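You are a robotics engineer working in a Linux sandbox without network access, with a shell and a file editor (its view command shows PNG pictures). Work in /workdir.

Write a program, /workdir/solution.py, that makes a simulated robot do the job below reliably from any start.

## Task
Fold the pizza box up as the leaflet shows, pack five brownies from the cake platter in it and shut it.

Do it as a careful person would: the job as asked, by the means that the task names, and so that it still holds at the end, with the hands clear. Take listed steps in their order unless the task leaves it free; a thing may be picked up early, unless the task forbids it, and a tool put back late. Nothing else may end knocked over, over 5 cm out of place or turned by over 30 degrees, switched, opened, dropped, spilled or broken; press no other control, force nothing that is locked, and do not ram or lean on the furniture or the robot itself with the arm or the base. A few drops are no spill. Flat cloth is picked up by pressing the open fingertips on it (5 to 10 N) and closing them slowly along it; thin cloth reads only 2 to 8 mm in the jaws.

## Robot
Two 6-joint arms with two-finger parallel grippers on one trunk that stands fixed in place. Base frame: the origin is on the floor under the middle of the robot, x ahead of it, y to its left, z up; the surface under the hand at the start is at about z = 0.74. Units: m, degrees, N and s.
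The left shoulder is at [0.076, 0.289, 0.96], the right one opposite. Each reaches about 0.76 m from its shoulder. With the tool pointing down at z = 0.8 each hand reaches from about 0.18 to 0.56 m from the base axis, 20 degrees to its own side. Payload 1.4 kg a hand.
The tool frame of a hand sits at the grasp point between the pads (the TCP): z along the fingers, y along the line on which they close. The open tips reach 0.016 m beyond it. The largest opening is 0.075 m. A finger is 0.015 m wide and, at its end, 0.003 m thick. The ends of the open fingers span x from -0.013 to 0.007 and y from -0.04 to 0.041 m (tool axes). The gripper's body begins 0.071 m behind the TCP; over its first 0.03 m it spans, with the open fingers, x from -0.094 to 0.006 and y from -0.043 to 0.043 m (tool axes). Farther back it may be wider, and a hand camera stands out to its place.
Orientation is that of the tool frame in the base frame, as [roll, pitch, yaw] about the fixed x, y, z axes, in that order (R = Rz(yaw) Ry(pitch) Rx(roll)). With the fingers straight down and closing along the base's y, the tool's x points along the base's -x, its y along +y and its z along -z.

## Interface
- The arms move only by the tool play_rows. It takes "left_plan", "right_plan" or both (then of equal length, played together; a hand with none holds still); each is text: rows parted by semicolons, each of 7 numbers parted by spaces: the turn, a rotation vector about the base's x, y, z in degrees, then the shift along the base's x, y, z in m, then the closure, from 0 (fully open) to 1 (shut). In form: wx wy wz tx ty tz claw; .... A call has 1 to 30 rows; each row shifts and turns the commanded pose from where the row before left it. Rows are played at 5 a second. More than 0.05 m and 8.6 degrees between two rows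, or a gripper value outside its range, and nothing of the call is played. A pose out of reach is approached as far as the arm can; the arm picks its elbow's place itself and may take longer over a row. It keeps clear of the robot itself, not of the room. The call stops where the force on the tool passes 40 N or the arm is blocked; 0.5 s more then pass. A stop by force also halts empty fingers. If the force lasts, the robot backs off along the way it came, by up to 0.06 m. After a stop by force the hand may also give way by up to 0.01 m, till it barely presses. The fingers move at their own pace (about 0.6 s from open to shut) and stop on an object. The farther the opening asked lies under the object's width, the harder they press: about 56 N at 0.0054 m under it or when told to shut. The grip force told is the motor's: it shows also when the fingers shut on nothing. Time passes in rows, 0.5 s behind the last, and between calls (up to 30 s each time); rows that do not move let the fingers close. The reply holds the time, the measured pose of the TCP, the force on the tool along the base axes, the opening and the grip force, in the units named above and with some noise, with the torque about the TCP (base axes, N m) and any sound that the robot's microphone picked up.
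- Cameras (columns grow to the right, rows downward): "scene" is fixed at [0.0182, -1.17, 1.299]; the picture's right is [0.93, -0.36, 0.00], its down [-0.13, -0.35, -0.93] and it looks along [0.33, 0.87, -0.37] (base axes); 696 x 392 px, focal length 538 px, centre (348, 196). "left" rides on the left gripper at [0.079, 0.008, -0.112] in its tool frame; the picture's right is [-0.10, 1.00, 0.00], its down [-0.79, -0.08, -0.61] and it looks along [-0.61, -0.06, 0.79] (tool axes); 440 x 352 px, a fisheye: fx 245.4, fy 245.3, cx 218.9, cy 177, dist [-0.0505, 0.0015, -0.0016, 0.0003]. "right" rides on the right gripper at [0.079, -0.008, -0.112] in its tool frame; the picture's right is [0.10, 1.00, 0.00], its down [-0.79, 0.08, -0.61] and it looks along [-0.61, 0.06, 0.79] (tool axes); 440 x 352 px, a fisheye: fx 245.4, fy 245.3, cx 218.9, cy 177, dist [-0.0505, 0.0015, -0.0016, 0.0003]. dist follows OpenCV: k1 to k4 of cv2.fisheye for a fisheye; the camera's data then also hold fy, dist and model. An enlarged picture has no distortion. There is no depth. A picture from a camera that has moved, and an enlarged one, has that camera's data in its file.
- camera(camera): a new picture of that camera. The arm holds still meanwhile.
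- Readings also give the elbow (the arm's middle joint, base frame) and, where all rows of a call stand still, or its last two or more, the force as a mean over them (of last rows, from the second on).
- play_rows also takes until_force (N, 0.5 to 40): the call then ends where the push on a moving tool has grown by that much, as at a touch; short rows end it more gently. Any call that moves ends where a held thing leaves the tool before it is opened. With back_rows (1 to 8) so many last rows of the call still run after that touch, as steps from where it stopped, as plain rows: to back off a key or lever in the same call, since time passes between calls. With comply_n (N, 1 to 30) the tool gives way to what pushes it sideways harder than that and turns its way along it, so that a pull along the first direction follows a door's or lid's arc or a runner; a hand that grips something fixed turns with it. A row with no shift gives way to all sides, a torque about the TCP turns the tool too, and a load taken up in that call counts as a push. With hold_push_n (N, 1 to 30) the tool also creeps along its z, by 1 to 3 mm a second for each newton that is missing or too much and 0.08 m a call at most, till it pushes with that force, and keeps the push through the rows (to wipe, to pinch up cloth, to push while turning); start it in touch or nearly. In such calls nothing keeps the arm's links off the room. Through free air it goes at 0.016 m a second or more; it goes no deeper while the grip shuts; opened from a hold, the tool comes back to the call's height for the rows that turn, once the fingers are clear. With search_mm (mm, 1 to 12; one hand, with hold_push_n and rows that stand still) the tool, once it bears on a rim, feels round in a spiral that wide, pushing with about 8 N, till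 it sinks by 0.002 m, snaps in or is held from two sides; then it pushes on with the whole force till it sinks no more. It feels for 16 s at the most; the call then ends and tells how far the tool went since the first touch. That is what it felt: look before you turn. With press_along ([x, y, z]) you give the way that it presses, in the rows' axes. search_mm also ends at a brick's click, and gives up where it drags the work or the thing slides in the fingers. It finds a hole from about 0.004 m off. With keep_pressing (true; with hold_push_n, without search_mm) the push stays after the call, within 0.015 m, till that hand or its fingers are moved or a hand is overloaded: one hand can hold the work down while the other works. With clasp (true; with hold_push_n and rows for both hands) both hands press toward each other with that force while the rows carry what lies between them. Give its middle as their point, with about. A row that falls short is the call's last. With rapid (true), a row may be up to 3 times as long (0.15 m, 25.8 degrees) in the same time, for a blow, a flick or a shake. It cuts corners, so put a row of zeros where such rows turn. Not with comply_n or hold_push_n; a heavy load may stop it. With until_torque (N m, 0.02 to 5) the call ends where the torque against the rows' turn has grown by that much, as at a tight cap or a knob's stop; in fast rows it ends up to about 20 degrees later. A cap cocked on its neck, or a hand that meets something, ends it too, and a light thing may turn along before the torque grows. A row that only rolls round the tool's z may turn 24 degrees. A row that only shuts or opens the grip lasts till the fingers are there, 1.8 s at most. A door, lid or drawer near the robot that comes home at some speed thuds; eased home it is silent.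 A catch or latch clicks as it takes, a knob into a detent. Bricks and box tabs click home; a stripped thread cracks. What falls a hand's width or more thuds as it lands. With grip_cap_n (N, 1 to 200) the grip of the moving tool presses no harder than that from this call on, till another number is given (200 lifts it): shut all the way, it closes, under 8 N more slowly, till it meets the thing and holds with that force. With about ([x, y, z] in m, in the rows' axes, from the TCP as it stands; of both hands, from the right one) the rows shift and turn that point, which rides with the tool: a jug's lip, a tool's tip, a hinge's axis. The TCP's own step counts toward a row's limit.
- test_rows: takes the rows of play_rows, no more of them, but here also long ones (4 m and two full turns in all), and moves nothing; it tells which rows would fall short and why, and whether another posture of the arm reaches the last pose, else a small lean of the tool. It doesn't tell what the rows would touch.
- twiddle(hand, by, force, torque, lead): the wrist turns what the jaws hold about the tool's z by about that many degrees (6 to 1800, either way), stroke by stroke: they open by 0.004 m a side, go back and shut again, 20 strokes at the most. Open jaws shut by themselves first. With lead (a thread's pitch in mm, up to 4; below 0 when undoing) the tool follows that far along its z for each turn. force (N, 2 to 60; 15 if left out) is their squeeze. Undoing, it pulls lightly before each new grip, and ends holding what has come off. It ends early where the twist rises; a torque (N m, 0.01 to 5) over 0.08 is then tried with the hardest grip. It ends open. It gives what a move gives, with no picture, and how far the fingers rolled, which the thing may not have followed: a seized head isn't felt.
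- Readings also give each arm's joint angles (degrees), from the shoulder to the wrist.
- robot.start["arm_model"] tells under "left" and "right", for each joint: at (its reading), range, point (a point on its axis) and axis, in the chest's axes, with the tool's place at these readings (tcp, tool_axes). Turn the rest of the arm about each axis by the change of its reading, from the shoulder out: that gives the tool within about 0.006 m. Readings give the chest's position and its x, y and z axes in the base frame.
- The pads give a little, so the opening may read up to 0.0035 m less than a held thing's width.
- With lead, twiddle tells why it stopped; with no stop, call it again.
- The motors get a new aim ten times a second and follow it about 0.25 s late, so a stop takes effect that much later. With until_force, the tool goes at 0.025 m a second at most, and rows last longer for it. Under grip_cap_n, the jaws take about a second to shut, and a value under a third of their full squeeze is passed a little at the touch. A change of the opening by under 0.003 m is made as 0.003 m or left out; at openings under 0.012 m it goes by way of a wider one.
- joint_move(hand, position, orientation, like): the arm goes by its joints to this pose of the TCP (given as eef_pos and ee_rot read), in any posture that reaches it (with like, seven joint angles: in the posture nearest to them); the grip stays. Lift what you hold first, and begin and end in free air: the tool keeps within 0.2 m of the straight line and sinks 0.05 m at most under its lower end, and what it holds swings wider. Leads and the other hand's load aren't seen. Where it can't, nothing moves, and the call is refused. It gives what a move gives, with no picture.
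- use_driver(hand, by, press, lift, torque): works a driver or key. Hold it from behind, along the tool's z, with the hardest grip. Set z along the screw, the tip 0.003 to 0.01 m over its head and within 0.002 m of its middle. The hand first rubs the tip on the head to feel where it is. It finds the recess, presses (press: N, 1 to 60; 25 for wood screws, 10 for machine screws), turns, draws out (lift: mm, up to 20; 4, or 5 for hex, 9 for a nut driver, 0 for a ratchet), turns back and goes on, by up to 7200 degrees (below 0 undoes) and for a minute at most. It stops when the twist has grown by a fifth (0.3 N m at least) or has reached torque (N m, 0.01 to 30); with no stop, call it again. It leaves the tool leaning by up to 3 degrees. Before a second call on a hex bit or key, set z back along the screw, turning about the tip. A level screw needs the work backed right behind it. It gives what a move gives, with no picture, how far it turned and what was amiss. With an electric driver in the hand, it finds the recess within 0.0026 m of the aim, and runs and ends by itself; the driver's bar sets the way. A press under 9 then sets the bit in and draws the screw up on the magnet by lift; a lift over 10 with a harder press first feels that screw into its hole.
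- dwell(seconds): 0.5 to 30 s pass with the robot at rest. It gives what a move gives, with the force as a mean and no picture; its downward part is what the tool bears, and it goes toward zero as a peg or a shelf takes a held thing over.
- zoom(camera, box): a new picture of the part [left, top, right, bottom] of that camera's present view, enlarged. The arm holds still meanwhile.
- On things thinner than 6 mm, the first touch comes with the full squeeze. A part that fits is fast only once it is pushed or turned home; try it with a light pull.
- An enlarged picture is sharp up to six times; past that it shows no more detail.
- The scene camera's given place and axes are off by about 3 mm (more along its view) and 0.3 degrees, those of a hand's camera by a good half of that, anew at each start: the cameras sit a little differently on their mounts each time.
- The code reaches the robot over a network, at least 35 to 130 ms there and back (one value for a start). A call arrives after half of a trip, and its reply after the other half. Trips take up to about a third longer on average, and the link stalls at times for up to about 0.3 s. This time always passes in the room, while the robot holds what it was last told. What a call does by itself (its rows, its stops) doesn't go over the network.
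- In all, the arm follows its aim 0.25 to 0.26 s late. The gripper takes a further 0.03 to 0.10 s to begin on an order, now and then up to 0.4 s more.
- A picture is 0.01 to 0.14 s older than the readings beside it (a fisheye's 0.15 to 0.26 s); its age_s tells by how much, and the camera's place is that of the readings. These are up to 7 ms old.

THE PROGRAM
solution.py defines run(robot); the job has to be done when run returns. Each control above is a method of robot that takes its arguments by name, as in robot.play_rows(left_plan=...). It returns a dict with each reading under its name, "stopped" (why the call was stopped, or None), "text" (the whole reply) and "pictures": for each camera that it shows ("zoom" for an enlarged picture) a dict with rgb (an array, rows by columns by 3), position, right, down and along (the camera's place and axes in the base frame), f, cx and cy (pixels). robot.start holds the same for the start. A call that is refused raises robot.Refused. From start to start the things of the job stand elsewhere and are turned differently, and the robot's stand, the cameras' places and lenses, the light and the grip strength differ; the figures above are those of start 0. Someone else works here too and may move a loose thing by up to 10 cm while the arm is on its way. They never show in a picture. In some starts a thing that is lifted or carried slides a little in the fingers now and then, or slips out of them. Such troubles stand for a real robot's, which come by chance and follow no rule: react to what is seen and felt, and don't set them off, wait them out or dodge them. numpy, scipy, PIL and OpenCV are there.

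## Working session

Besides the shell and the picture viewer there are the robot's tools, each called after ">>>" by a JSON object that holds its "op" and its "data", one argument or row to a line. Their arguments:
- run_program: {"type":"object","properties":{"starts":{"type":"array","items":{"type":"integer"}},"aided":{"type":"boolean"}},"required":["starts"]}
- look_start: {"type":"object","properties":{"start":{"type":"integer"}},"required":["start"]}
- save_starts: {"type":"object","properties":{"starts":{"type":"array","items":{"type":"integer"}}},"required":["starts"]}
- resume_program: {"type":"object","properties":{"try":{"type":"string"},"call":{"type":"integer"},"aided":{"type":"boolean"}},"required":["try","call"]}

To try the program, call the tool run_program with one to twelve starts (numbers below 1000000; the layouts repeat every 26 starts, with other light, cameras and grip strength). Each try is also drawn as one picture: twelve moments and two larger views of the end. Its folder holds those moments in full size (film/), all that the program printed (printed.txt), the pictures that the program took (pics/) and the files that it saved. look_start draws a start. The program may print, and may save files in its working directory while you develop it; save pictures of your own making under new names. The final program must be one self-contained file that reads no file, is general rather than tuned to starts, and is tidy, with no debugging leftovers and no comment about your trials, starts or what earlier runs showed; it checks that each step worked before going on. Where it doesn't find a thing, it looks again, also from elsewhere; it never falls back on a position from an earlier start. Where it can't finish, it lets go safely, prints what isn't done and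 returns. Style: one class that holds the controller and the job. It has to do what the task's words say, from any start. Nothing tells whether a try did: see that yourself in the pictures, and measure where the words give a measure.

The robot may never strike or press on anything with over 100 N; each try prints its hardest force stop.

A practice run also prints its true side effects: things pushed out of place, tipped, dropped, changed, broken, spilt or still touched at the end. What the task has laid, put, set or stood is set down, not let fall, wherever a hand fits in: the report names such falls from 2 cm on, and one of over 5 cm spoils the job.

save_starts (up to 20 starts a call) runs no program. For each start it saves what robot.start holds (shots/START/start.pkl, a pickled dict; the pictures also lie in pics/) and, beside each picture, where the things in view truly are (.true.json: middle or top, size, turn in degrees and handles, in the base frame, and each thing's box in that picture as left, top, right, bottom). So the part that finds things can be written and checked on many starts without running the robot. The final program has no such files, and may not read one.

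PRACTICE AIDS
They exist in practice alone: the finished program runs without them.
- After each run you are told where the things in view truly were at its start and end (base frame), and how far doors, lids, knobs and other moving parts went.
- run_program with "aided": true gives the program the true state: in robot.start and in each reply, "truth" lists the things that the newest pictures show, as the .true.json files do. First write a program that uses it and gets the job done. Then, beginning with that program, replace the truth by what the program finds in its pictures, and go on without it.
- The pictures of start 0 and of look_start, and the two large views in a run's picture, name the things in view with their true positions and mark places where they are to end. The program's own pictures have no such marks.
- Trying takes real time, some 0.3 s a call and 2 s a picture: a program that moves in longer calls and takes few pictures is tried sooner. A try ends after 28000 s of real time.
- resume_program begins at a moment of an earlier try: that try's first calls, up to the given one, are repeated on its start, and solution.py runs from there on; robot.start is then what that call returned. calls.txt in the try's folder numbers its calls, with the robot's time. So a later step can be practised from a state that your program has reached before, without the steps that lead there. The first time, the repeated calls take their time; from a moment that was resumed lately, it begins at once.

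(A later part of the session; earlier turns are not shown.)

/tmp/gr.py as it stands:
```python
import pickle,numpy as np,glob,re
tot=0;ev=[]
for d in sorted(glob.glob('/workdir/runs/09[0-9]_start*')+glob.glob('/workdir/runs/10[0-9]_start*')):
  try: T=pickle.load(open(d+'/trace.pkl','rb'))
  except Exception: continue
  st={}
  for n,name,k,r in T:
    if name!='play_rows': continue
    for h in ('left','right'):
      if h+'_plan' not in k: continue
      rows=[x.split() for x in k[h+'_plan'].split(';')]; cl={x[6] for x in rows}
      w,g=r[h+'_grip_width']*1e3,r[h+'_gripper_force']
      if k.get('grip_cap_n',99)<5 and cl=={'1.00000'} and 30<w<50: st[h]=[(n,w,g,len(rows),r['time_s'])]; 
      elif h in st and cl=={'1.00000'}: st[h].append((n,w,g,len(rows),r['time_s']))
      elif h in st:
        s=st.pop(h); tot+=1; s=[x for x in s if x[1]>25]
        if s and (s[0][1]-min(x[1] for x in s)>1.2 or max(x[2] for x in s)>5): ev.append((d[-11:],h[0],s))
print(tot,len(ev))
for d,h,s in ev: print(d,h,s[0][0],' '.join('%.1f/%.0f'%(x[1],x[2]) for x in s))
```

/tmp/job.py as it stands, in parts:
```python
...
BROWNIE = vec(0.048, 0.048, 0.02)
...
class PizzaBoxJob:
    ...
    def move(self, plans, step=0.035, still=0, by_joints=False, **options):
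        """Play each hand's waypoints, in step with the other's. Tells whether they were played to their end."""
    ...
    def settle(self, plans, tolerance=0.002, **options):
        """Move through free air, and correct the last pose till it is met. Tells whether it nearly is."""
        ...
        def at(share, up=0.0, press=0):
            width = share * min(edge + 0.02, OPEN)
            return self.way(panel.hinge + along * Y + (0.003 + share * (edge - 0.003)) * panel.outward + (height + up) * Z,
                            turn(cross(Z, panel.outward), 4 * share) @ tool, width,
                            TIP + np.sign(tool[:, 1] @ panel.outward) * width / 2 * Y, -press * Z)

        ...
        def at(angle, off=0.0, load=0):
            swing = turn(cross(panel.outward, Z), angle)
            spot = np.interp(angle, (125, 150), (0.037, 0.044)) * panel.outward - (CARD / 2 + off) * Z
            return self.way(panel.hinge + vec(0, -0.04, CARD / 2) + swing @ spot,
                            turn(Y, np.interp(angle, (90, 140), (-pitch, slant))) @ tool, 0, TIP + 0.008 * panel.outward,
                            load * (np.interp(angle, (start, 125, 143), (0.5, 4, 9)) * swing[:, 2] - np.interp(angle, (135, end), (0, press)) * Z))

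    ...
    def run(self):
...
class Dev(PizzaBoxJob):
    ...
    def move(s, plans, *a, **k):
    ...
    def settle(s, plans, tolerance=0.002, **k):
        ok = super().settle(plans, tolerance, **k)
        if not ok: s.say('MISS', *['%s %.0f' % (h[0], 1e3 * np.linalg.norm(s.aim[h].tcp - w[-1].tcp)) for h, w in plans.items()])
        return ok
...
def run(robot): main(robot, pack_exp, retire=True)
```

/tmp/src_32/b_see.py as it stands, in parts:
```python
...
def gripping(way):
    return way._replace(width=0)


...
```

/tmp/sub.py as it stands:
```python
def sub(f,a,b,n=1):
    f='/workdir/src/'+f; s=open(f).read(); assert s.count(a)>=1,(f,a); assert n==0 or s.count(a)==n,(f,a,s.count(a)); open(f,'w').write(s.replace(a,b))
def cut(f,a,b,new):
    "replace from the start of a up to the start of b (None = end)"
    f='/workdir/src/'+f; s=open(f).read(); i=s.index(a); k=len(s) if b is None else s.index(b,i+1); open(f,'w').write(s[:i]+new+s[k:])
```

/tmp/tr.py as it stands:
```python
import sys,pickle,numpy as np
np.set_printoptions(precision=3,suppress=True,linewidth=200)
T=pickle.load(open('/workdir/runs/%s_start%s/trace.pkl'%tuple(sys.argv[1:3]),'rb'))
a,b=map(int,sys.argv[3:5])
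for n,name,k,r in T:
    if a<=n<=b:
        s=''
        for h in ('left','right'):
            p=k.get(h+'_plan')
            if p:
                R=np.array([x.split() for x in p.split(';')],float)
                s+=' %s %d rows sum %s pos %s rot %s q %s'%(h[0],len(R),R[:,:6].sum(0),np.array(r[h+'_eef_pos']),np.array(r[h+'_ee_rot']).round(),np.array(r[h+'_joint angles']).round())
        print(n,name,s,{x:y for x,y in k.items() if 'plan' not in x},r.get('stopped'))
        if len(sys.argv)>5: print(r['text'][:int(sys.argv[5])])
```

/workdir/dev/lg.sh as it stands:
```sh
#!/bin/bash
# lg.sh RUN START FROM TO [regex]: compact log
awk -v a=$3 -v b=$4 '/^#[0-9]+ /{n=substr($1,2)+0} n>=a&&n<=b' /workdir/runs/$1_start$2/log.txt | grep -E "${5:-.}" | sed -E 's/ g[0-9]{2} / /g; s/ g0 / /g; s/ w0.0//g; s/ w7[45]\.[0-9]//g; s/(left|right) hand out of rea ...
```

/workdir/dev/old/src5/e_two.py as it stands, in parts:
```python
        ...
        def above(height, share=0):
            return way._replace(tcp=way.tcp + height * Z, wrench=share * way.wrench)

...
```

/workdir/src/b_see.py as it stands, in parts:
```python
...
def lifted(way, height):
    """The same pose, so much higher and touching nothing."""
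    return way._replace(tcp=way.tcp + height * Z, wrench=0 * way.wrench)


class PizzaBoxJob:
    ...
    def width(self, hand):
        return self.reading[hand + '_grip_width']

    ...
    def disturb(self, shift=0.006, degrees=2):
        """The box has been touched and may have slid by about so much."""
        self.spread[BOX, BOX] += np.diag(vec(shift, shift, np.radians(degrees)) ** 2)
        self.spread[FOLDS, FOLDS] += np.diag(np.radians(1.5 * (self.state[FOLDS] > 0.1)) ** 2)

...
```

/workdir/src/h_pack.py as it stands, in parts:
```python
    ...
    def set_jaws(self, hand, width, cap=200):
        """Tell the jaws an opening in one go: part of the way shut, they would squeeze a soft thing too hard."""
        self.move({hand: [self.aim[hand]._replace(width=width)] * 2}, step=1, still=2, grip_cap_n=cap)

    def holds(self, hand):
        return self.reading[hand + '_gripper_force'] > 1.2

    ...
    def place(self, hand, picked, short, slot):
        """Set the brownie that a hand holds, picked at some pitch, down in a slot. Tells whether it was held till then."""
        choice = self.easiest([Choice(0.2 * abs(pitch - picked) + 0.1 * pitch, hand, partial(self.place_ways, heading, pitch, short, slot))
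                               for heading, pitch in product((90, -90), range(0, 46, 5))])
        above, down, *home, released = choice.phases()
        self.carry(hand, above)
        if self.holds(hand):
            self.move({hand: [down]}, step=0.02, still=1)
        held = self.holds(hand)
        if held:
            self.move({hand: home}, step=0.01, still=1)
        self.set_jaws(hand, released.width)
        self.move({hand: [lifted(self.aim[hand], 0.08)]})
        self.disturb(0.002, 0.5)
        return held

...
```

```bash
cd /workdir; sed -i 's/10\[0-9\]_start/10[0-2]_start/' /tmp/gr.py; python3 /tmp/gr.py; diff /tmp/src_32/h_pack.py src/h_pack.py; grep -l "brownie broken" runs/*/*.txt 2>/dev/null | head -30
```

```text
368 55
093_start29 r 283 43.3/2 43.6/3 43.4/3 40.0/4 40.0/4 40.0/4 40.0/4 40.1/4
095_start53 r 334 45.2/3 45.2/2 45.2/2 45.2/2 45.2/2 45.2/3 45.2/2 45.2/2 45.2/2 40.0/5
095_start55 r 283 39.8/6 39.8/5 39.8/6 39.8/5 39.8/6 39.8/6 40.0/6
095_start57 r 284 46.5/3 46.4/2 46.4/3 42.7/3 42.7/3 42.7/3 42.7/3 42.7/3
095_start58 r 304 43.3/2 41.4/10 38.4/5 38.4/5 38.4/5 38.4/4 38.4/5 38.4/6 38.4/5
095_start58 l 391 44.5/2 44.1/3 44.1/3 44.1/3 44.1/2 44.1/3 39.1/5 39.1/5
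095_start59 l 364 42.8/2 42.8/2 42.8/2 42.8/2 42.8/2 42.8/2 42.8/2 37.2/9
095_start60 r 353 44.4/4 44.4/4 44.4/3 44.4/3 44.4/3 44.4/4 44.4/3 44.4/3 44.4/3 40.3/5
095_start62 r 289 40.6/5 40.6/5 40.6/5 40.6/5 40.6/6 40.6/5 40.6/5 40.6/5
096_start64 r 318 43.6/2 44.0/2 43.6/3 43.6/2 40.8/5 36.0/1 36.8/6 38.0/4 37.6/4
096_start65 r 394 39.9/6 39.5/6 39.5/6 39.5/6 39.5/6 39.5/6 39.5/6 39.5/5 39.9/6
096_start67 l 319 45.4/2 45.4/3 31.4/0
096_start71 r 269 44.5/2 44.5/2 44.5/2 44.5/2 44.5/2 44.5/2 44.5/2 44.5/2 44.5/2 44.5/2 40.9/3
096_start74 r 290 43.7/2 39.0/7 39.0/6 39.0/6 39.0/6 39.0/6 39.0/6 39.0/6 39.0/6 39.0/7 39.0/6
097_start61 l 350 45.8/3 27.6/0
097_start71 r 280 43.5/3 43.5/3 43.5/2 43.5/3 43.5/2 43.5/2 43.5/2 38.4/7
097_start77 r 297 43.7/2 39.2/6 39.4/6 39.4/6 39.4/7 39.4/6 39.5/5 40.0/6
097_start77 l 448 44.0/3 42.4/3 42.4/3 42.4/3 42.4/3 42.4/3
097_start78 l 340 44.8/3 31.6/0
097_start79 r 324 43.7/2 43.4/2 43.4/2 43.4/1 43.4/1 43.4/2 43.4/2 40.0/5
097_start81 l 329 41.3/4 41.3/5 41.3/4 41.3/5 41.3/4 41.3/4 41.3/5 41.3/5
097_start84 r 280 42.8/4 42.8/3 28.3/0
097_start84 r 294 44.0/3 26.9/0
097_start84 r 306 44.0/4 44.0/3 44.0/3 44.0/3 44.0/3 44.0/4 40.6/7
097_start84 l 342 44.9/2 44.9/2 45.1/3 41.3/4 41.3/3 41.3/3 41.4/4 41.3/3
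098_start61 l 329 41.6/5 41.6/5 37.5/7 37.5/7 37.5/7 37.5/8 37.5/7
098_start64 r 336 45.6/3 44.4/9 41.6/3 41.6/3 41.6/4 41.6/3 41.6/4
098_start80 l 370 44.7/2 44.7/2 41.4/4 41.4/4 41.4/4 41.4/4 41.5/4 41.4/4
098_start86 r 367 44.7/2 44.7/3 44.7/3 44.7/3 44.7/2 41.4/4 41.4/4 41.4/4
098_start86 l 386 40.5/5 40.5/5 40.5/5 40.5/5 40.5/5 40.5/5 40.5/5 40.5/5
098_start87 r 332 44.2/3 42.2/3 42.2/4 42.2/3 42.2/3 42.2/3 42.2/3
098_start90 l 372 41.5/11 40.3/5 40.3/5 40.3/5 40.3/6 40.3/6 40.3/6
098_start90 l 391 39.8/6 39.8/6 39.8/6 39.8/6 39.8/6 39.8/6 39.8/6 39.8/5
101_start64 r 343 45.2/3 45.2/2 44.8/2 44.8/2 45.2/2 36.0/0
101_start77 l 398 41.0/5 41.0/5 41.0/4 41.0/5 41.0/4 41.0/5 41.0/5 41.0/4
101_start79 r 288 43.4/2 43.4/2 43.4/2 43.4/2 43.4/2 43.4/2 39.5/5
101_start93 r 285 43.5/2 43.5/2 43.5/2 43.5/2 43.5/2 43.5/2 40.2/4 40.2/4
101_start94 l 372 39.6/6 39.6/5 39.6/5 39.6/5 39.6/5 39.6/5 39.6/5 39.6/6
101_start95 r 371 40.0/5 40.0/6 40.0/5 40.0/5 40.0/5 40.0/6 40.0/5 40.0/6 40.0/6 40.0/5
101_start95 l 437 40.3/5 40.3/5 40.3/5 40.3/4 40.3/5 40.3/5 40.3/5 40.3/5
101_start96 r 292 43.6/2 43.6/2 43.6/2 43.6/2 43.6/2 40.3/4 40.3/5
101_start97 r 298 45.0/2 41.6/4 41.6/4 41.6/4 41.6/3 41.6/4 41.6/3 41.6/3 41.6/3
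101_start98 l 387 41.6/2 41.6/2 41.6/2 41.6/3 26.0/0
101_start98 l 445 46.5/3 44.7/0 28.6/0
102_start30 r 355 40.0/5 40.0/5 40.0/5 40.0/5 40.0/5 40.0/4 40.0/5 40.2/5
102_start30 l 414 44.7/2 44.1/2 44.1/3 44.0/2 26.6/0
102_start30 l 441 43.5/3 43.5/3 43.5/3 43.5/3 40.0/5 40.2/5
102_start47 r 297 43.5/2 43.5/2 43.5/2 43.5/2 43.5/2 43.5/2 40.2/4 40.2/4
102_start50 l 389 39.6/5 39.6/5 39.6/5 39.6/6 39.6/5 39.6/5 39.6/5
102_start93 r 303 43.5/2 43.5/2 43.5/2 43.5/2 43.5/2 38.9/11 32.9/19
102_start95 r 349 40.3/5 40.3/5 40.3/5 40.3/5 40.3/5 40.3/5 40.3/5 40.3/5
102_start96 r 313 43.5/2 43.5/2 43.5/2 43.5/2 43.5/2 39.9/5 39.9/6
102_start98 r 326 42.6/2 42.6/2 40.3/4 40.3/4 40.3/4 40.3/4 40.3/4
102_start98 r 345 42.4/3 37.4/6 37.4/6 37.4/6 37.4/6 33.8/8
102_start98 r 362 40.3/3 40.3/4 40.3/3 40.0/2 40.0/2 36.1/4
6c6,7
<     GENTLE = 2.8                                           # the force that holds a brownie without a dent
---
>     GENTLE = 2.8                                           # the force with which the jaws feel for a brownie
>     HOLD = BROWNIE[0] - 0.0065                             # the opening that holds it firmly, without a dent
28c29
<         return [self.astride(spot, heading, pitch, short + 0.06 * sin(pitch) ** 2, 0.07, 0.11), at(0.07, 0.04), at(0.07), at(0.047, 0.032)]
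---
>         return [self.astride(spot, heading, pitch, short + 0.06 * sin(pitch) ** 2, 0.07, 0.11), at(0.07, 0.04), at(0.07), at(self.HOLD, 0.032)]
35c36
<             (down, 0.047, 0.085), (down, 0.047, 0.005), (home, 0.047, 0.004), (home, 0.047, 0.001), (home, 0.062, 0.001))]
---
>             (down, self.HOLD, 0.085), (down, self.HOLD, 0.005), (home, self.HOLD, 0.004), (home, self.HOLD, 0.001), (home, 0.062, 0.001))]
81,84c82,84
<             if self.width(hand) > 0.0455:                  # they have stalled by rubbing on the platter
<                 self.set_jaws(hand, 0, self.GENTLE + 1)
<             if self.holds(hand):
<                 self.settle({hand: [gripping(up)]}, 0.008, step=0.02)
---
>             if 0.034 < self.width(hand) < 0.053:
>                 self.set_jaws(hand, self.HOLD)
>                 self.settle({hand: [up]}, 0.008, step=0.02)
87,88c87,88
<             self.set_jaws(hand, around.width, self.GENTLE)
<             self.move({hand: [lifted(around, 0.075)]}, grip_cap_n=200)
---
>             self.set_jaws(hand, around.width)
>             self.move({hand: [lifted(around, 0.075)]})
91c91
<     def set_jaws(self, hand, width, cap):
---
>     def set_jaws(self, hand, width, cap=200):
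96c96
<         return 0.034 < self.width(hand) < 0.053
---
>         return self.reading[hand + '_gripper_force'] > 1.2
110c110
<         start = self.aim[hand]._replace(width=above.width)
---
>         start = self.aim[hand]
115c115
<             self.move({hand: [gripping(ways[0]), gripping(ways[4])]})
---
>             self.move({hand: [ways[0], ways[4]]})
120,121c120,121
<             self.settle({hand: [gripping(over)]}, 0.01, step=0.025)
<             self.settle({hand: [gripping(above)]}, 0.005)
---
>             self.settle({hand: [over]}, 0.01, step=0.025)
>             self.settle({hand: [above]}, 0.005)
124c124
<         """Set the brownie that a hand holds, picked at some pitch, down in a slot."""
---
>         """Set the brownie that a hand holds, picked at some pitch, down in a slot. Tells whether it was held till then."""
130,133c130,135
<             self.move({hand: [gripping(down)]}, step=0.02, still=1)
<             self.move({hand: [gripping(way) for way in home]}, step=0.01, still=1)
<         self.set_jaws(hand, released.width, self.GENTLE)
<         self.move({hand: [lifted(self.aim[hand], 0.08)]}, grip_cap_n=200)
---
>             self.move({hand: [down]}, step=0.02, still=1)
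>         held = self.holds(hand)
>         if held:
>             self.move({hand: home}, step=0.01, still=1)
>         self.set_jaws(hand, released.width)
>         self.move({hand: [lifted(self.aim[hand], 0.08)]})
134a137
>         return held
176,177c179,180
<         """Bring brownies into the box till five are seen in it. Those that land out of line are moved, a few times."""
<         inside, self.loose, tidied = np.zeros((0, 4)), [], 0
---
>         """Bring brownies into the box till five are seen in it. One that has slipped in or lies out of line is set down anew."""
>         inside, slipped, self.loose, tidied = np.zeros((0, 4)), np.zeros(0, bool), [], 0
179c182,183
<             taken = self.on_floor(inside[self.is_packed(inside) | (tidied > 3)])
---
>             settled = self.is_packed(inside) & ~slipped | (tidied > 3)
>             taken, astray = self.on_floor(inside[settled]), inside[~settled & (inside[:, 3] > 0.6)]
181d184
<             astray = inside[~self.is_packed(inside) & (inside[:, 3] > 0.6) & (tidied <= 3)]
192,193c195
<             if held:
<                 self.place(*held, free[0])
---
>             lost = bool(held) and not self.place(*held, free[0])
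194a197
>             slipped = lost & (np.linalg.norm(self.on_floor(inside)[:, None] - taken, axis=-1).min(1, initial=1) > 0.025)
```

```bash
cd /workdir; cat src/c_move.py; cat /tmp/p6.py
```

```text
    def snap(self, hand):
        """A picture from a hand's camera, without its colour cast: the gripper's body, at the bottom, is grey."""
        picture = self.robot.camera(camera=hand)['pictures'][hand]
        grey = picture['rgb'][300:, 170:280].mean((0, 1))
        return {**picture, 'rgb': develop(picture['rgb'], self.gain.setdefault(hand, grey.mean() / grey))}

    def balance(self, hand, picture):
        """Set the colours of a hand's camera so that the table round the flat blank is grey and the blank as light as usual."""
        view = self.from_above(hand, self.without_gripper(hand, picture), CARD, self.state[BOX][:2] - (0.15, 0.42), (60, 140), 0.005)
        _, warmth, light = colour_planes(view)
        card, table = view[(warmth > 0.17) & (light > 2 * DARK)], view[(warmth < 0.13) & (light > DARK)]
        if min(len(card), len(table)) > 300:
            tint = TABLE_TINT / np.median(table, 0)
            self.gain[hand] *= tint / tint[1] * CARD_GREEN / np.median(card[:, 1])

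    def overhead(self, hand, x, y, height, yaw, pitch):
        """Take a hand to a view of the table; y and yaw are given as for the left hand."""
        self.glide(hand, Way(vec(x, y * SIDE[hand], TABLE + height), attitude(yaw * SIDE[hand], pitch), OPEN, np.zeros(6)))

    def look(self, hand):
        """Find the box from where the hand is, or else from farther off."""
        for view in (None, (0.28, 0.1, 0.22, 0, -6), (0.3, 0.25, 0.23, -40, -3), (0.3, 0, 0.2, -20, 0), (0.4, 0.2, 0.2, -70, 0)):
            if view:
                self.let_go()
                self.overhead(hand, *view)
            picture = self.snap(hand)
            if self.observe(hand, picture):
                return picture
        raise GiveUp('the box is not to be seen')

    # ------------------------------------------------------------ what the arms can reach

    def way(self, point, tool, width, tip=TIP, force=NONE, at=None):
        """A waypoint, given in the box frame: the tool's point tip is there, and pushes with force (or at does)."""
        origin, axes = self.box_frame()
        tool = axes @ tool
        arm, force = np.broadcast_arrays(tool @ (tip if at is None else at), force @ axes.T)
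        return Way(origin + point @ axes.T - tool @ tip, tool, width, np.concatenate([force, cross(arm, force)], -1))

    def carried(self, way, place):
        """The waypoint as it would be if the box stood at this place (x, y, yaw)."""
        swing = spin((place[..., 2:] - self.state[BOX][2]) * Z)
        return Way(place * [1, 1, 0] + TABLE * Z + apply(swing, way.tcp - self.box_frame()[0]), swing @ way.tool, way.width,
                   np.concatenate([apply(swing, way.wrench[..., :3]), apply(swing, way.wrench[..., 3:])], -1))

    def motor_angles(self, hand, way):
        """The joints' readings at a waypoint, how far the command must lie beyond them, and the reach to spare."""
        errors = self.state[ARM[hand]]
        q, spare = inverse(self.root[hand] + errors[12:15], way.tcp, way.tool)
        jacobian, weight = forward(self.root[hand], q)[2:4]
        give = apply(undo(jacobian), way.wrench) / STIFFNESS
        strain = np.linalg.norm(apply(jacobian[..., :3, :], give), axis=-1)
        give = give * (MOST_STRAIN / np.maximum(strain, MOST_STRAIN))[..., None]
        return q - errors[:6] - errors[6:12] * weight + FLEX * give, give, np.minimum(spare - 0.004, 0.4 * (0.125 - strain))

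    def margin(self, hand, way):
        """How far a waypoint is within the arm's limits, in degrees of its joints or in mm."""
        q, give, spare = self.motor_angles(hand, way)
        tcp, tool, *_, forearm = forward(self.root[hand], q + give)
        hull = tcp[..., None, :] + HULL @ undo(tool)
        ledge = (outside(hull, *LEDGE) - LEDGE_GAP - 0.012 * (np.abs(hull[..., 1]) > 0.22)).min(-1)
        ledge = np.minimum(ledge, outside(hull - self.root[hand], *COLUMN).min(-1) - LEDGE_GAP)
        for points, gap in ((hull, 0.046), (forearm, 0.09)):
            ledge = np.minimum(ledge, np.linalg.norm(points[..., :2] - POLE, axis=-1).min(-1) - gap)
        joints = [np.minimum(a - JOINT_RANGE[:, 0], JOINT_RANGE[:, 1] - a).min(-1) for a in (q, q + give)]
        elbow = np.minimum(q, q + give)[..., 2] - ELBOW_BEND - np.radians(self.least_bend[hand])
        return np.minimum(1000 * np.minimum(spare, ledge - self.shy[hand]), np.degrees(np.min([elbow, *joints], 0)))

    def leeway(self, way, points):
        """The gap in mm between a hand at a waypoint and points that are given in the box frame."""
        origin, axes = self.box_frame()
        local = (origin + np.r_[points, [-Z]] @ axes.T - way.tcp[..., None, :]) @ way.tool
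        body = np.minimum(outside(local, vec(-0.044, 0, -0.13), vec(0.05, 0.06, 0.07)),
                          outside(local, vec(0.05, 0, -0.125), vec(0.05, 0.02, 0.025)))
        local[..., 1] = np.abs(np.abs(local[..., 1]) - np.asarray(way.width)[..., None] / 2)
        normals, distances = finger_faces(0)
        return 1000 * np.minimum((local @ normals.T - distances).max(-1), body).min(-1)

    # ------------------------------------------------------------ moving the arms

    def rebase(self, hand, width, stopped=False):
        """Take the arm's present pose as the start of its next move. After a stop the robot does so, too."""
        q = inverse(self.root[hand], *self.read_pose(hand))[0]
        lag = 0 * q if stopped else inverse(self.root[hand], *self.command[hand])[0] - q
        self.lag[hand] = np.clip(lag, -2.5 * FRICTION_LAG, 2.5 * FRICTION_LAG)
        self.joints[hand], self.command[hand] = q, forward(self.root[hand], q + self.lag[hand])[:2]
        self.aim[hand] = Way(*self.true_pose(hand), width, np.zeros(6))

    def row_count(self, hand, way, step, by_joints):
        ends = sum(self.motor_angles(hand, stack([self.aim[hand], way]))[:2])
        tcp, tool = forward(self.root[hand], ends)[:2]
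        swing = np.abs(ends[1] - ends[0]).max() / 0.23 if by_joints else np.linalg.norm(rotvec_of(tool[1] @ tool[0].T)) / 0.115
        return int(max(np.linalg.norm(tcp[1] - tcp[0]) / step, abs(way.width - self.aim[hand].width) / step, swing)) + 1

    def row(self, hand, way, share, by_joints):
        """The row that goes on to this share of the leg to a waypoint. It allows for the joints' give and friction."""
        partway = between(self.aim[hand], way, share)
        if by_joints:
            first, last = sum(self.motor_angles(hand, stack([self.aim[hand], way]))[:2])
            q, give = first + (last - first) * (1 - np.cos(np.pi * share) + 2 * share) / 4, 0
        else:
            q, give, _ = self.motor_angles(hand, partway)
        lag, change = self.lag[hand], q - self.joints[hand]
        most = np.maximum(FRICTION_LAG, np.abs(lag) - 0.2 * np.abs(change))
        self.lag[hand] = np.clip(lag + 6 * change, -np.where(lag < 0, most, FRICTION_LAG), np.where(lag > 0, most, FRICTION_LAG))
        (from_tcp, from_tool), (tcp, tool) = self.command[hand], forward(self.root[hand], q + give + self.lag[hand])[:2]
        self.joints[hand], self.command[hand] = q, (tcp, tool)
        return np.r_[np.degrees(rotvec_of(tool @ from_tool.T)), tcp - from_tcp, np.clip(1 - partway.width / OPEN, 0, 1)]

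    def move(self, plans, step=0.035, still=0, by_joints=False, **options):
        """Play each hand's waypoints, in step with the other's. Tells whether they were played to their end."""
        rows, legs = [], []
        last = max(map(len, plans.values())) - 1
        for leg in range(last + 1):
            ends = {hand: ways[min(leg, len(ways) - 1)] for hand, ways in plans.items()}
            count = max(self.row_count(hand, end, step, by_joints) for hand, end in ends.items())
            easing = [count - 0.25] * bool(still and leg == last)
            for share in np.r_[1:count, easing, count] / count:
                row = np.array([self.row(hand, end, share, by_joints) for hand, end in ends.items()])
                size = max(np.linalg.norm(row[:, :3], axis=1).max() / 8.5, np.linalg.norm(row[:, 3:6], axis=1).max() / 0.049)
                parts = int(size / (3 if by_joints else 1)) + 1
                rows += [row / ([parts] * 6 + [1])] * parts
                legs += [leg] * parts
            self.aim.update(ends)
        rows = np.array(rows + [rows[-1] * ([0] * 6 + [1])] * still)
        if still:                                          # the fingers answer sooner than the arm
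            rows[1:, :, 6] = rows[:-1, :, 6].copy()
        for first in range(0, len(rows), 30):
            texts = {hand + '_plan': ';'.join(' '.join('%.5f' % value for value in row) for row in rows[first:first + 30, number])
                     for number, hand in enumerate(plans)}
            self.reading = self.robot.play_rows(**texts, **options, **({'rapid': True} if by_joints else {}))
            self.clicks += self.reading['text'].count('click')
            stopped, short = self.reading['stopped'], re.search(r'out of reach[^(]*\(row (\d+)', self.reading['text'])
            if stopped:
                self.recover(plans)
                for hand in plans:                         # an arm that stalls in free air, stretched out, is kept more bent
                    if by_joints and 'blocked;' in stopped and self.joints[hand][2] < 1:
                        self.least_bend[hand] = 18
                slipped = re.search(r'row (\d+).*held thing left', stopped)
                leg = legs[min(first + int(slipped.group(1)), len(legs)) - 1] if slipped else None
                return bool(slipped) and self.move({hand: ways[min(leg, len(ways) - 1):] for hand, ways in plans.items()},
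                                                   step, still, by_joints, **options)
            if short:
                for number, hand in enumerate(plans):
                    self.take_back(hand, rows[first + int(short.group(1)) - 1:, number])
                return False
        return True

    def take_back(self, hand, rows):
        """Strike from the record of a hand's command the rows that were not played: all but a part of the first."""
        told = re.search(hand + r' hand out of reach(.*?)short by ([\d.]+) m and ([\d.]+) deg', self.reading['text'])
        lacking = np.hypot(float(told.group(2)), 0.002 * float(told.group(3))) if told else 0
        rows[0] *= lacking / max(np.linalg.norm(rows[0, :6] * np.repeat([0.002, 1], 3)), lacking, 1e-6)
        self.shy[hand] = min(self.shy[hand] + 0.001 * bool(told and 'meet the robot' in told.group(1)), 0.006)
        (tcp, tool), held = self.command[hand], self.aim[hand]
        for row in rows[::-1]:
            tcp, tool = tcp - row[3:6], spin(-np.radians(row[:3])) @ tool
        self.rebase(hand, held.width)
        self.command[hand], self.aim[hand] = (tcp, tool), self.aim[hand]._replace(wrench=held.wrench)

    def recover(self, moved):
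        """After a stop, go on from where the arms are, and press on the box again."""
        for hand in HANDS:
            held = self.aim[hand]
            self.rebase(hand, held.width, stopped=True)
            if hand in self.bracing and hand not in moved:
                self.move({hand: [held._replace(tcp=self.aim[hand].tcp)]})

    def miss(self, hand, way):
        return np.linalg.norm(self.aim[hand].tcp - way.tcp)

    def settle(self, plans, tolerance=0.002, **options):
        """Move through free air, and correct the last pose till it is met. Tells whether it nearly is."""
        for _ in range(3):
            if self.move(plans, still=1, **options):
                for hand, ways in plans.items():
                    self.rebase(hand, ways[-1].width)
            miss = max(self.miss(hand, ways[-1]) for hand, ways in plans.items())
            if miss < tolerance:
                break
            plans, options = {hand: ways[-1:] for hand, ways in plans.items()}, {}
        return miss < max(tolerance, 0.005)

    def crease(self, hand, ways, step):
        """Bend a panel along waypoints and keep it bent till its crease has set, also if the arm is stopped on the way."""
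        for _ in range(2):
            if self.move({hand: ways}, step, SET):
                return
            ways = ways[np.argmin([self.miss(hand, way) for way in ways]):]
        self.move({hand: [self.aim[hand]]}, still=SET)

    def glide(self, hand, way, tolerance=0.02):
        """Travel to a waypoint in free air, over the top of the box. The other hand is parked first, if it is idle."""
        if OTHER[hand] not in self.bracing and not (self.holding and hand == 'right'):
            self.park(OTHER[hand])
        return self.settle({hand: self.over_the_box(hand, way)}, tolerance, step=0.06, by_joints=True)

    def over_the_box(self, hand, way):
        height = TABLE + max(0.045 + self.rim()[:, 2].max(), 0.075)
        return [lifted(end, max(height - end.tcp[2], 0)) for end in (self.aim[hand], way) if end.tcp[2] < height - 0.01] + [way]

    def park(self, hand):
        spot = Way(vec(0.3, 0.45 * SIDE[hand], TABLE + 0.24), attitude(), OPEN, np.zeros(6))
        if np.linalg.norm(self.aim[hand].tcp - spot.tcp) > 0.03:
            self.settle({hand: self.over_the_box(hand, spot)}, 0.03, step=0.06, by_joints=True)
exec(open('/tmp/sub.py').read())
sub('b_see.py','''def gripping(way):
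    return way._replace(width=0)


''','')
sub('h_pack.py','''    GENTLE = 2.8                                           # the force that holds a brownie without a dent
''','''    GENTLE = 2.8                                           # the force with which the jaws feel for a brownie
    HOLD = BROWNIE[0] - 0.0065                             # the opening that holds it firmly, without a dent
''')
sub('h_pack.py','at(0.07), at(0.047, 0.032)]','at(0.07), at(self.HOLD, 0.032)]')
sub('h_pack.py','''            (down, 0.047, 0.085), (down, 0.047, 0.005), (home, 0.047, 0.004), (home, 0.047, 0.001), (home, 0.062, 0.001))]''',
'''            (down, self.HOLD, 0.085), (down, self.HOLD, 0.005), (home, self.HOLD, 0.004), (home, self.HOLD, 0.001), (home, 0.062, 0.001))]''')
cut('h_pack.py',"            if self.width(hand) > 0.0455:","        return None\n\n    def set_jaws",'''            if 0.034 < self.width(hand) < 0.053:
                self.set_jaws(hand, self.HOLD)
                self.settle({hand: [up]}, 0.008, step=0.02)
                if self.holds(hand):
                    return hand, *grip[1:]
            self.set_jaws(hand, around.width)
            self.move({hand: [lifted(around, 0.075)]})
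''')
sub('h_pack.py','def set_jaws(self, hand, width, cap):','def set_jaws(self, hand, width, cap=200):')
sub('h_pack.py','return 0.034 < self.width(hand) < 0.053\n',"return self.reading[hand + '_gripper_force'] > 1.2\n")
sub('h_pack.py','start = self.aim[hand]._replace(width=above.width)','start = self.aim[hand]')
sub('h_pack.py','[gripping(ways[0]), gripping(ways[4])]','[ways[0], ways[4]]')
sub('h_pack.py','[gripping(over)]','[over]')
sub('h_pack.py','[gripping(above)]','[above]')
sub('h_pack.py','[gripping(down)]','[down]')
sub('h_pack.py','[gripping(way) for way in home]','home')
sub('h_pack.py','''        self.set_jaws(hand, released.width, self.GENTLE)
        self.move({hand: [lifted(self.aim[hand], 0.08)]}, grip_cap_n=200)''','''        self.set_jaws(hand, released.width)
        self.move({hand: [lifted(self.aim[hand], 0.08)]})''')
```

```bash
cd /workdir; W=200 dev/lg.sh 102 93 300 316; python3 /tmp/tr.py 102 93 307 311 | cut -c1-260; W=200 dev/lg.sh 102 98 343 372
```

```text
#301 pick |r 309,-263,50 w69.1 F-3,-1,-1 
#302 pick |r 309,-259,14 w69.1 F-1,0,0 
#303 set_jaws |r 309,-259,10 w43.5 g2 F0,0,1 
#304 pick |r 305,-260,34 w43.5 g2 F-0,-0,-2 
#305 carry |r 159,-48,43 w43.5 g2 F-3,-3,-0 
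#306 carry |r 159,-46,80 w43.5 g2 F-1,-0,-1 
#307 carry |r 41,-46,91 w43.5 g2 F-1,-1,-0 
#308 place |r 40,-43,15 w38.9 F-1,-1,2 
#309 place |r 44,-49,15 w32.9 F1,2,4 
#310 set_jaws |r 41,-57,9 w61.8 F1,1,1 
#311 place |r 40,-61,86 w61.8 F-0,-1,-1 
#312 look_in |r 3,-64,185 F1,1,0 
#313 look_in SEE r ok 0.92 213 est 305,120,0.0 FW~88(90)±1 WT~65(86)±4 IW~83(93)±4 BW~28(24)±3 FL~75(78)±8 fS~89(90)±1 fFE~84(90)±2 fBE~99(103)±4 fW~91(93)±4 nS~89(90)±1 nFE~79(90)±3 nBE~100(102)±4 nW
#314 pick |r 293,-183,126 w68.9 F1,1,0 
#316 pick |r 307,-184,53 w68.9 F-1,-1,1 
307 play_rows  r 16 rows sum [-16.213  19.672  89.048  -0.116  -0.003  -0.004] pos [0.351 0.063 0.847] rot [180.   4. -93.] q [ 53.  56.   0.  52.  69.  88. -34.] {} None
308 play_rows  r 7 rows sum [-0.593 -0.409 -0.307 -0.001 -0.001 -0.084] pos [0.351 0.066 0.771] rot [180.   4. -92.] q [ 54.  61.   0.  60.  56.  88. -34.] {} None
309 play_rows  r 5 rows sum [ 0.245  0.35  -0.155  0.004 -0.017 -0.004] pos [0.353 0.058 0.77 ] rot [-180.    5.  -92.] q [ 53.  58.   0.  66.  52.  87. -35.] {} None
310 play_rows  r 5 rows sum [0. 0. 0. 0. 0. 0.] pos [0.351 0.052 0.765] rot [180.   4. -93.] q [ 53.  58.   0.  67.  52.  87. -35.] {'grip_cap_n': 2.8} None
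311 play_rows  r 3 rows sum [ 1.081 -0.828  0.     0.002  0.003  0.092] pos [0.35  0.049 0.843] rot [179.   4. -93.] q [ 52.  52.   0.  60.  66.  87. -35.] {'grip_cap_n': 200} None
#343 pick |r 304,-177,51 w70.5 F-0,-1,1 
#344 pick |r 306,-173,17 w70.5 F1,1,1 
#345 set_jaws |r 304,-174,13 w42.4 g3 F0,-0,1 
#346 pick |r 300,-176,38 w37.4 g6 F-0,-1,-0 
#347 carry |r 159,-47,39 w37.4 g6 F-1,-0,-0 
#348 carry |r 158,-47,84 w37.4 g6 F0,-1,-1 
#349 carry |r -38,-46,92 w37.4 g6 F-1,-1,-0 
#350 place |r -38,-40,21 w33.8 g8 F-1,-1,4 
#351 set_jaws |r -40,-43,14 w62.4 F-0,-0,1 
#352 place |r -39,-43,91 w62.4 F1,-1,-2 
#353 look_in |r 3,-62,185 w73.6 F1,3,0 
#354 look_in SEE r ok 0.82 191 est 322,121,-0.5 FW~89(89)±1 WT~80(89)±3 IW~94(90)±4 BW~25(23)±3 FL~75(79)±8 fS~90(90)±1 fFE~82(90)±2 fBE~99(103)±4 fW~90(93)±4 nS~89(90)±1 nFE~81(90)±2 nBE~100(102)±4 n
#355 pick |r -38,-42,114 w69.7 F0,0,0 
#357 pick |r -38,-37,43 w69.7 F-1,0,2 
#359 pick |r -39,-42,40 w69.7 F1,0,0 
#360 pick |r -39,-40,44 w69.7 F0,1,1 
#361 pick |r -37,-38,6 w69.7 F-0,0,1 
#362 set_jaws |r -36,-38,6 w40.3 g3 F-0,-0,1 
#363 pick |r -38,-42,32 w40.3 g4 F0,0,-0 
#364 carry |r -38,-43,170 w40.3 g3 F-1,-1,-1 
#365 carry |r -39,-45,91 w40.0 g2 F0,0,0 
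#366 place |r -40,-43,10 w40.0 g2 F1,-1,0 
#367 place |r -36,-53,6 w36.1 g4 F2,2,3 
#368 set_jaws |r -38,-55,6 w61.9 F-0,2,2 
#369 place |r -37,-57,84 w61.9 F1,1,-0 
#370 look_in |r 5,-63,182 w73.6 F1,2,0 
#371 look_in SEE r ok 0.83 189 est 323,121,-0.7 FW~88(89)±1 WT~77(89)±4 IW~95(90)±4 BW~25(23)±3 FL~75(79)±9 fS~89(90)±1 fFE~81(90)±2 fBE~99(103)±4 fW~90(93)±5 nS~89(90)±1 nFE~80(90)±2 nBE~100(102)±4 n
#372 park |r -13,-572,221 w73.6 F1,-1,-0 
```

```bash
cd /workdir; cp -r src /tmp/src_33a; cat > /tmp/p7.py <<'E'
exec(open('/tmp/sub.py').read())
import subprocess
print(subprocess.run('grep -n -B6 -A4 "def gripping" /tmp/src_32/b_see.py',shell=True,capture_output=True,text=True).stdout)
sub('h_pack.py','''    GENTLE = 2.8                                           # the force with which the jaws feel for a brownie
    HOLD = BROWNIE[0] - 0.0065                             # the opening that holds it firmly, without a dent
''','''    GENTLE = 2.8                                           # the force that holds a brownie without a dent
''')
sub('h_pack.py','at(0.07), at(self.HOLD, 0.032)]','at(0.07), at(0.047, 0.032)]')
sub('h_pack.py','''            (down, self.HOLD, 0.085), (down, self.HOLD, 0.005), (home, self.HOLD, 0.004), (home, self.HOLD, 0.001), (home, 0.062, 0.001))]''',
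'''            (down, 0.047, 0.085), (down, 0.047, 0.005), (home, 0.047, 0.004), (home, 0.047, 0.001), (home, 0.062, 0.001))]''')
cut('h_pack.py',"            if 0.034 < self.width(hand) < 0.053:","        return None\n\n    def set_jaws",'''            if self.width(hand) > 0.0455:                  # they have stalled by rubbing on the platter
                self.set_jaws(hand, 0, self.GENTLE + 1)
            if self.holds(hand):
                self.settle({hand: [gripping(up)]}, 0.008, step=0.02)
                if self.holds(hand):
                    return hand, *grip[1:]
            self.set_jaws(hand, around.width, self.GENTLE)
            self.move({hand: [lifted(around, 0.075)]}, grip_cap_n=200)
''')
sub('h_pack.py','def set_jaws(self, hand, width, cap=200):','def set_jaws(self, hand, width, cap):')
sub('h_pack.py',"return self.reading[hand + '_gripper_force'] > 1.2\n",'return 0.034 < self.width(hand) < 0.053\n')
sub('h_pack.py','start = self.aim[hand]\n','start = self.aim[hand]._replace(width=above.width)\n')
sub('h_pack.py','[ways[0], ways[4]]','[gripping(ways[0]), gripping(ways[4])]')
sub('h_pack.py','{hand: [over]}','{hand: [gripping(over)]}')
sub('h_pack.py','{hand: [above]}','{hand: [gripping(above)]}')
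cut('h_pack.py',"        if self.holds(hand):\n            self.move({hand: [down]}","        self.disturb(0.002, 0.5)\n        return held",'''        for ways, step in (([down], 0.02), (home, 0.01)):
            held = self.holds(hand)
            if held:                                       # where the jaws have closed in, the brownie has slid and hangs lower
                sunk = 0.007 * (self.width(hand) < 0.0403)
                self.move({hand: [gripping(lifted(way, sunk)) for way in ways]}, step=step, still=1)
        self.set_jaws(hand, released.width, self.GENTLE)
        self.move({hand: [lifted(self.aim[hand], 0.08)]}, grip_cap_n=200)
''')
E
python3 /tmp/p7.py; diff /tmp/src_32/b_see.py src/b_see.py; diff /tmp/src_32/h_pack.py src/h_pack.py
```

```text
16-def between(start, end, share):
17-    """The waypoint at this share of the straight way from one to another."""
18-    tcp, width, wrench = (start[k] + share * (end[k] - start[k]) for k in (0, 2, 3))
19-    return Way(tcp, spin(share * rotvec_of(end.tool @ start.tool.T)) @ start.tool, width, wrench)
20-
21-
22:def gripping(way):
23-    return way._replace(width=0)
24-
25-
26-def lifted(way, height):

22,25d21
< def gripping(way):
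<     return way._replace(width=0)
< 
< 
124c124
<         """Set the brownie that a hand holds, picked at some pitch, down in a slot."""
---
>         """Set the brownie that a hand holds, picked at some pitch, down in a slot. Tells whether it was held till then."""
129,131c129,133
<         if self.holds(hand):
<             self.move({hand: [gripping(down)]}, step=0.02, still=1)
<             self.move({hand: [gripping(way) for way in home]}, step=0.01, still=1)
---
>         for ways, step in (([down], 0.02), (home, 0.01)):
>             held = self.holds(hand)
>             if held:                                       # where the jaws have closed in, the brownie has slid and hangs lower
>                 sunk = 0.007 * (self.width(hand) < 0.0403)
>                 self.move({hand: [gripping(lifted(way, sunk)) for way in ways]}, step=step, still=1)
134a137
>         return held
176,177c179,180
<         """Bring brownies into the box till five are seen in it. Those that land out of line are moved, a few times."""
<         inside, self.loose, tidied = np.zeros((0, 4)), [], 0
---
>         """Bring brownies into the box till five are seen in it. One that has slipped in or lies out of line is set down anew."""
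>         inside, slipped, self.loose, tidied = np.zeros((0, 4)), np.zeros(0, bool), [], 0
179c182,183
<             taken = self.on_floor(inside[self.is_packed(inside) | (tidied > 3)])
---
>             settled = self.is_packed(inside) & ~slipped | (tidied > 3)
>             taken, astray = self.on_floor(inside[settled]), inside[~settled & (inside[:, 3] > 0.6)]
181d184
<             astray = inside[~self.is_packed(inside) & (inside[:, 3] > 0.6) & (tidied <= 3)]
192,193c195
<             if held:
<                 self.place(*held, free[0])
---
>             lost = bool(held) and not self.place(*held, free[0])
194a197
>             slipped = lost & (np.linalg.norm(self.on_floor(inside)[:, None] - taken, axis=-1).min(1, initial=1) > 0.025)
```

```bash
cd /workdir; cat /tmp/l6.py; cat /tmp/m1.py; cat /tmp/e.py; cat dev/mk.sh; nproc
```

```text
exec(open('/workdir/dev/rep/lab.py').read())
def f(seed):
    j=setup(seed,(.37,0,0),dict(fS=(92,91),nS=(92,91),fFE=(85,90),nFE=(85,90),fBE=(85,85),nBE=(85,85),FW=(90,90),WT=(90,90),IW=(90,90)),log='/tmp/rep/l%d.txt'%seed)
    j.stage=5; t=time.time()
    try: j.go()
    except GiveUp as e: return 'GIVEUP %s'%e
    except Exception: return traceback.format_exc()[-600:]
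    return ' '.join('%s%.0f'%(short(n),a) for n,a in j.w.angles().items())+' t%.0f real%.0f'%(j.w.t,time.time()-t)
def g(seed):
    j=setup(seed,(.37,0,0),dict(fS=(92,91),nS=(92,91),fFE=(85,90),nFE=(85,90),fBE=(85,85),nBE=(85,85),FW=(90,90),WT=(90,90),IW=(90,90)),log='/tmp/rep/l%d.txt'%seed,blind=False)
    j.stage=5; t=time.time()
    try: j.go()
    except GiveUp as e: return 'GIVEUP %s'%e
    except Exception: return traceback.format_exc()[-600:]
    return ' '.join('%s%.0f'%(short(n),a) for n,a in j.w.angles().items())+' t%.0f real%.0f'%(j.w.t,time.time()-t)
for r in pmap(g,(1,4)): print(r)
exec(open('/workdir/dev/rep/lab.py').read())
j=setup(1,(.35,.16,0),dict(fS=(92,91),nS=(92,91),fFE=(85,90),nFE=(85,90),fBE=(95,95),nBE=(95,95),FW=(90,90),WT=(90,90),IW=(90,90)))
for x in (.34,.355,.37):
  j.state[BOX]=x,.16,0
  for al in (.185,.14,.11,.085,.06):
    at=partial(j.lid_way,-.02,0); out=[]
    for tilt in np.linspace(32,0,6):
        j.reset(TILT,np.radians(tilt),0); out.append(j.margin('right',at(max(38-1.2*tilt,-4),0,al,72)))
    j.reset(TILT,np.radians(32),0); out.append(j.margin('right',at(-4,-2,al+.015,72,.035))); j.reset(TILT,0,0)
    out+=[j.margin('right',at(r,b,al,l,push=2)) for r,b,_,l in j.RISE]+[j.margin('right',at(24,0,al,72,.02))]
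    print(x,al,np.round(out))
class Exp(Dev):
    def FINGERTIP(s, h): return -s.width(h) / 2 * Y * (h == 'left' and s.stage == 4)
    def roll(s):
        s.rolls = getattr(s, 'rolls', 0) + 1
        if s.rolls > 3: raise GiveUp('three rolls failed')
        r = super().roll(); s.mark('roll'); return r
def run(robot): main(robot, lambda j: j.go(), retire=True, cls=Exp)
#!/bin/bash
cd /workdir; cat src/[a-y]_*.py dev/wrap.py $1 > solution.py; cp solution.py /tmp/job.py; python3 -m py_compile solution.py && rm -rf __pycache__
2
```

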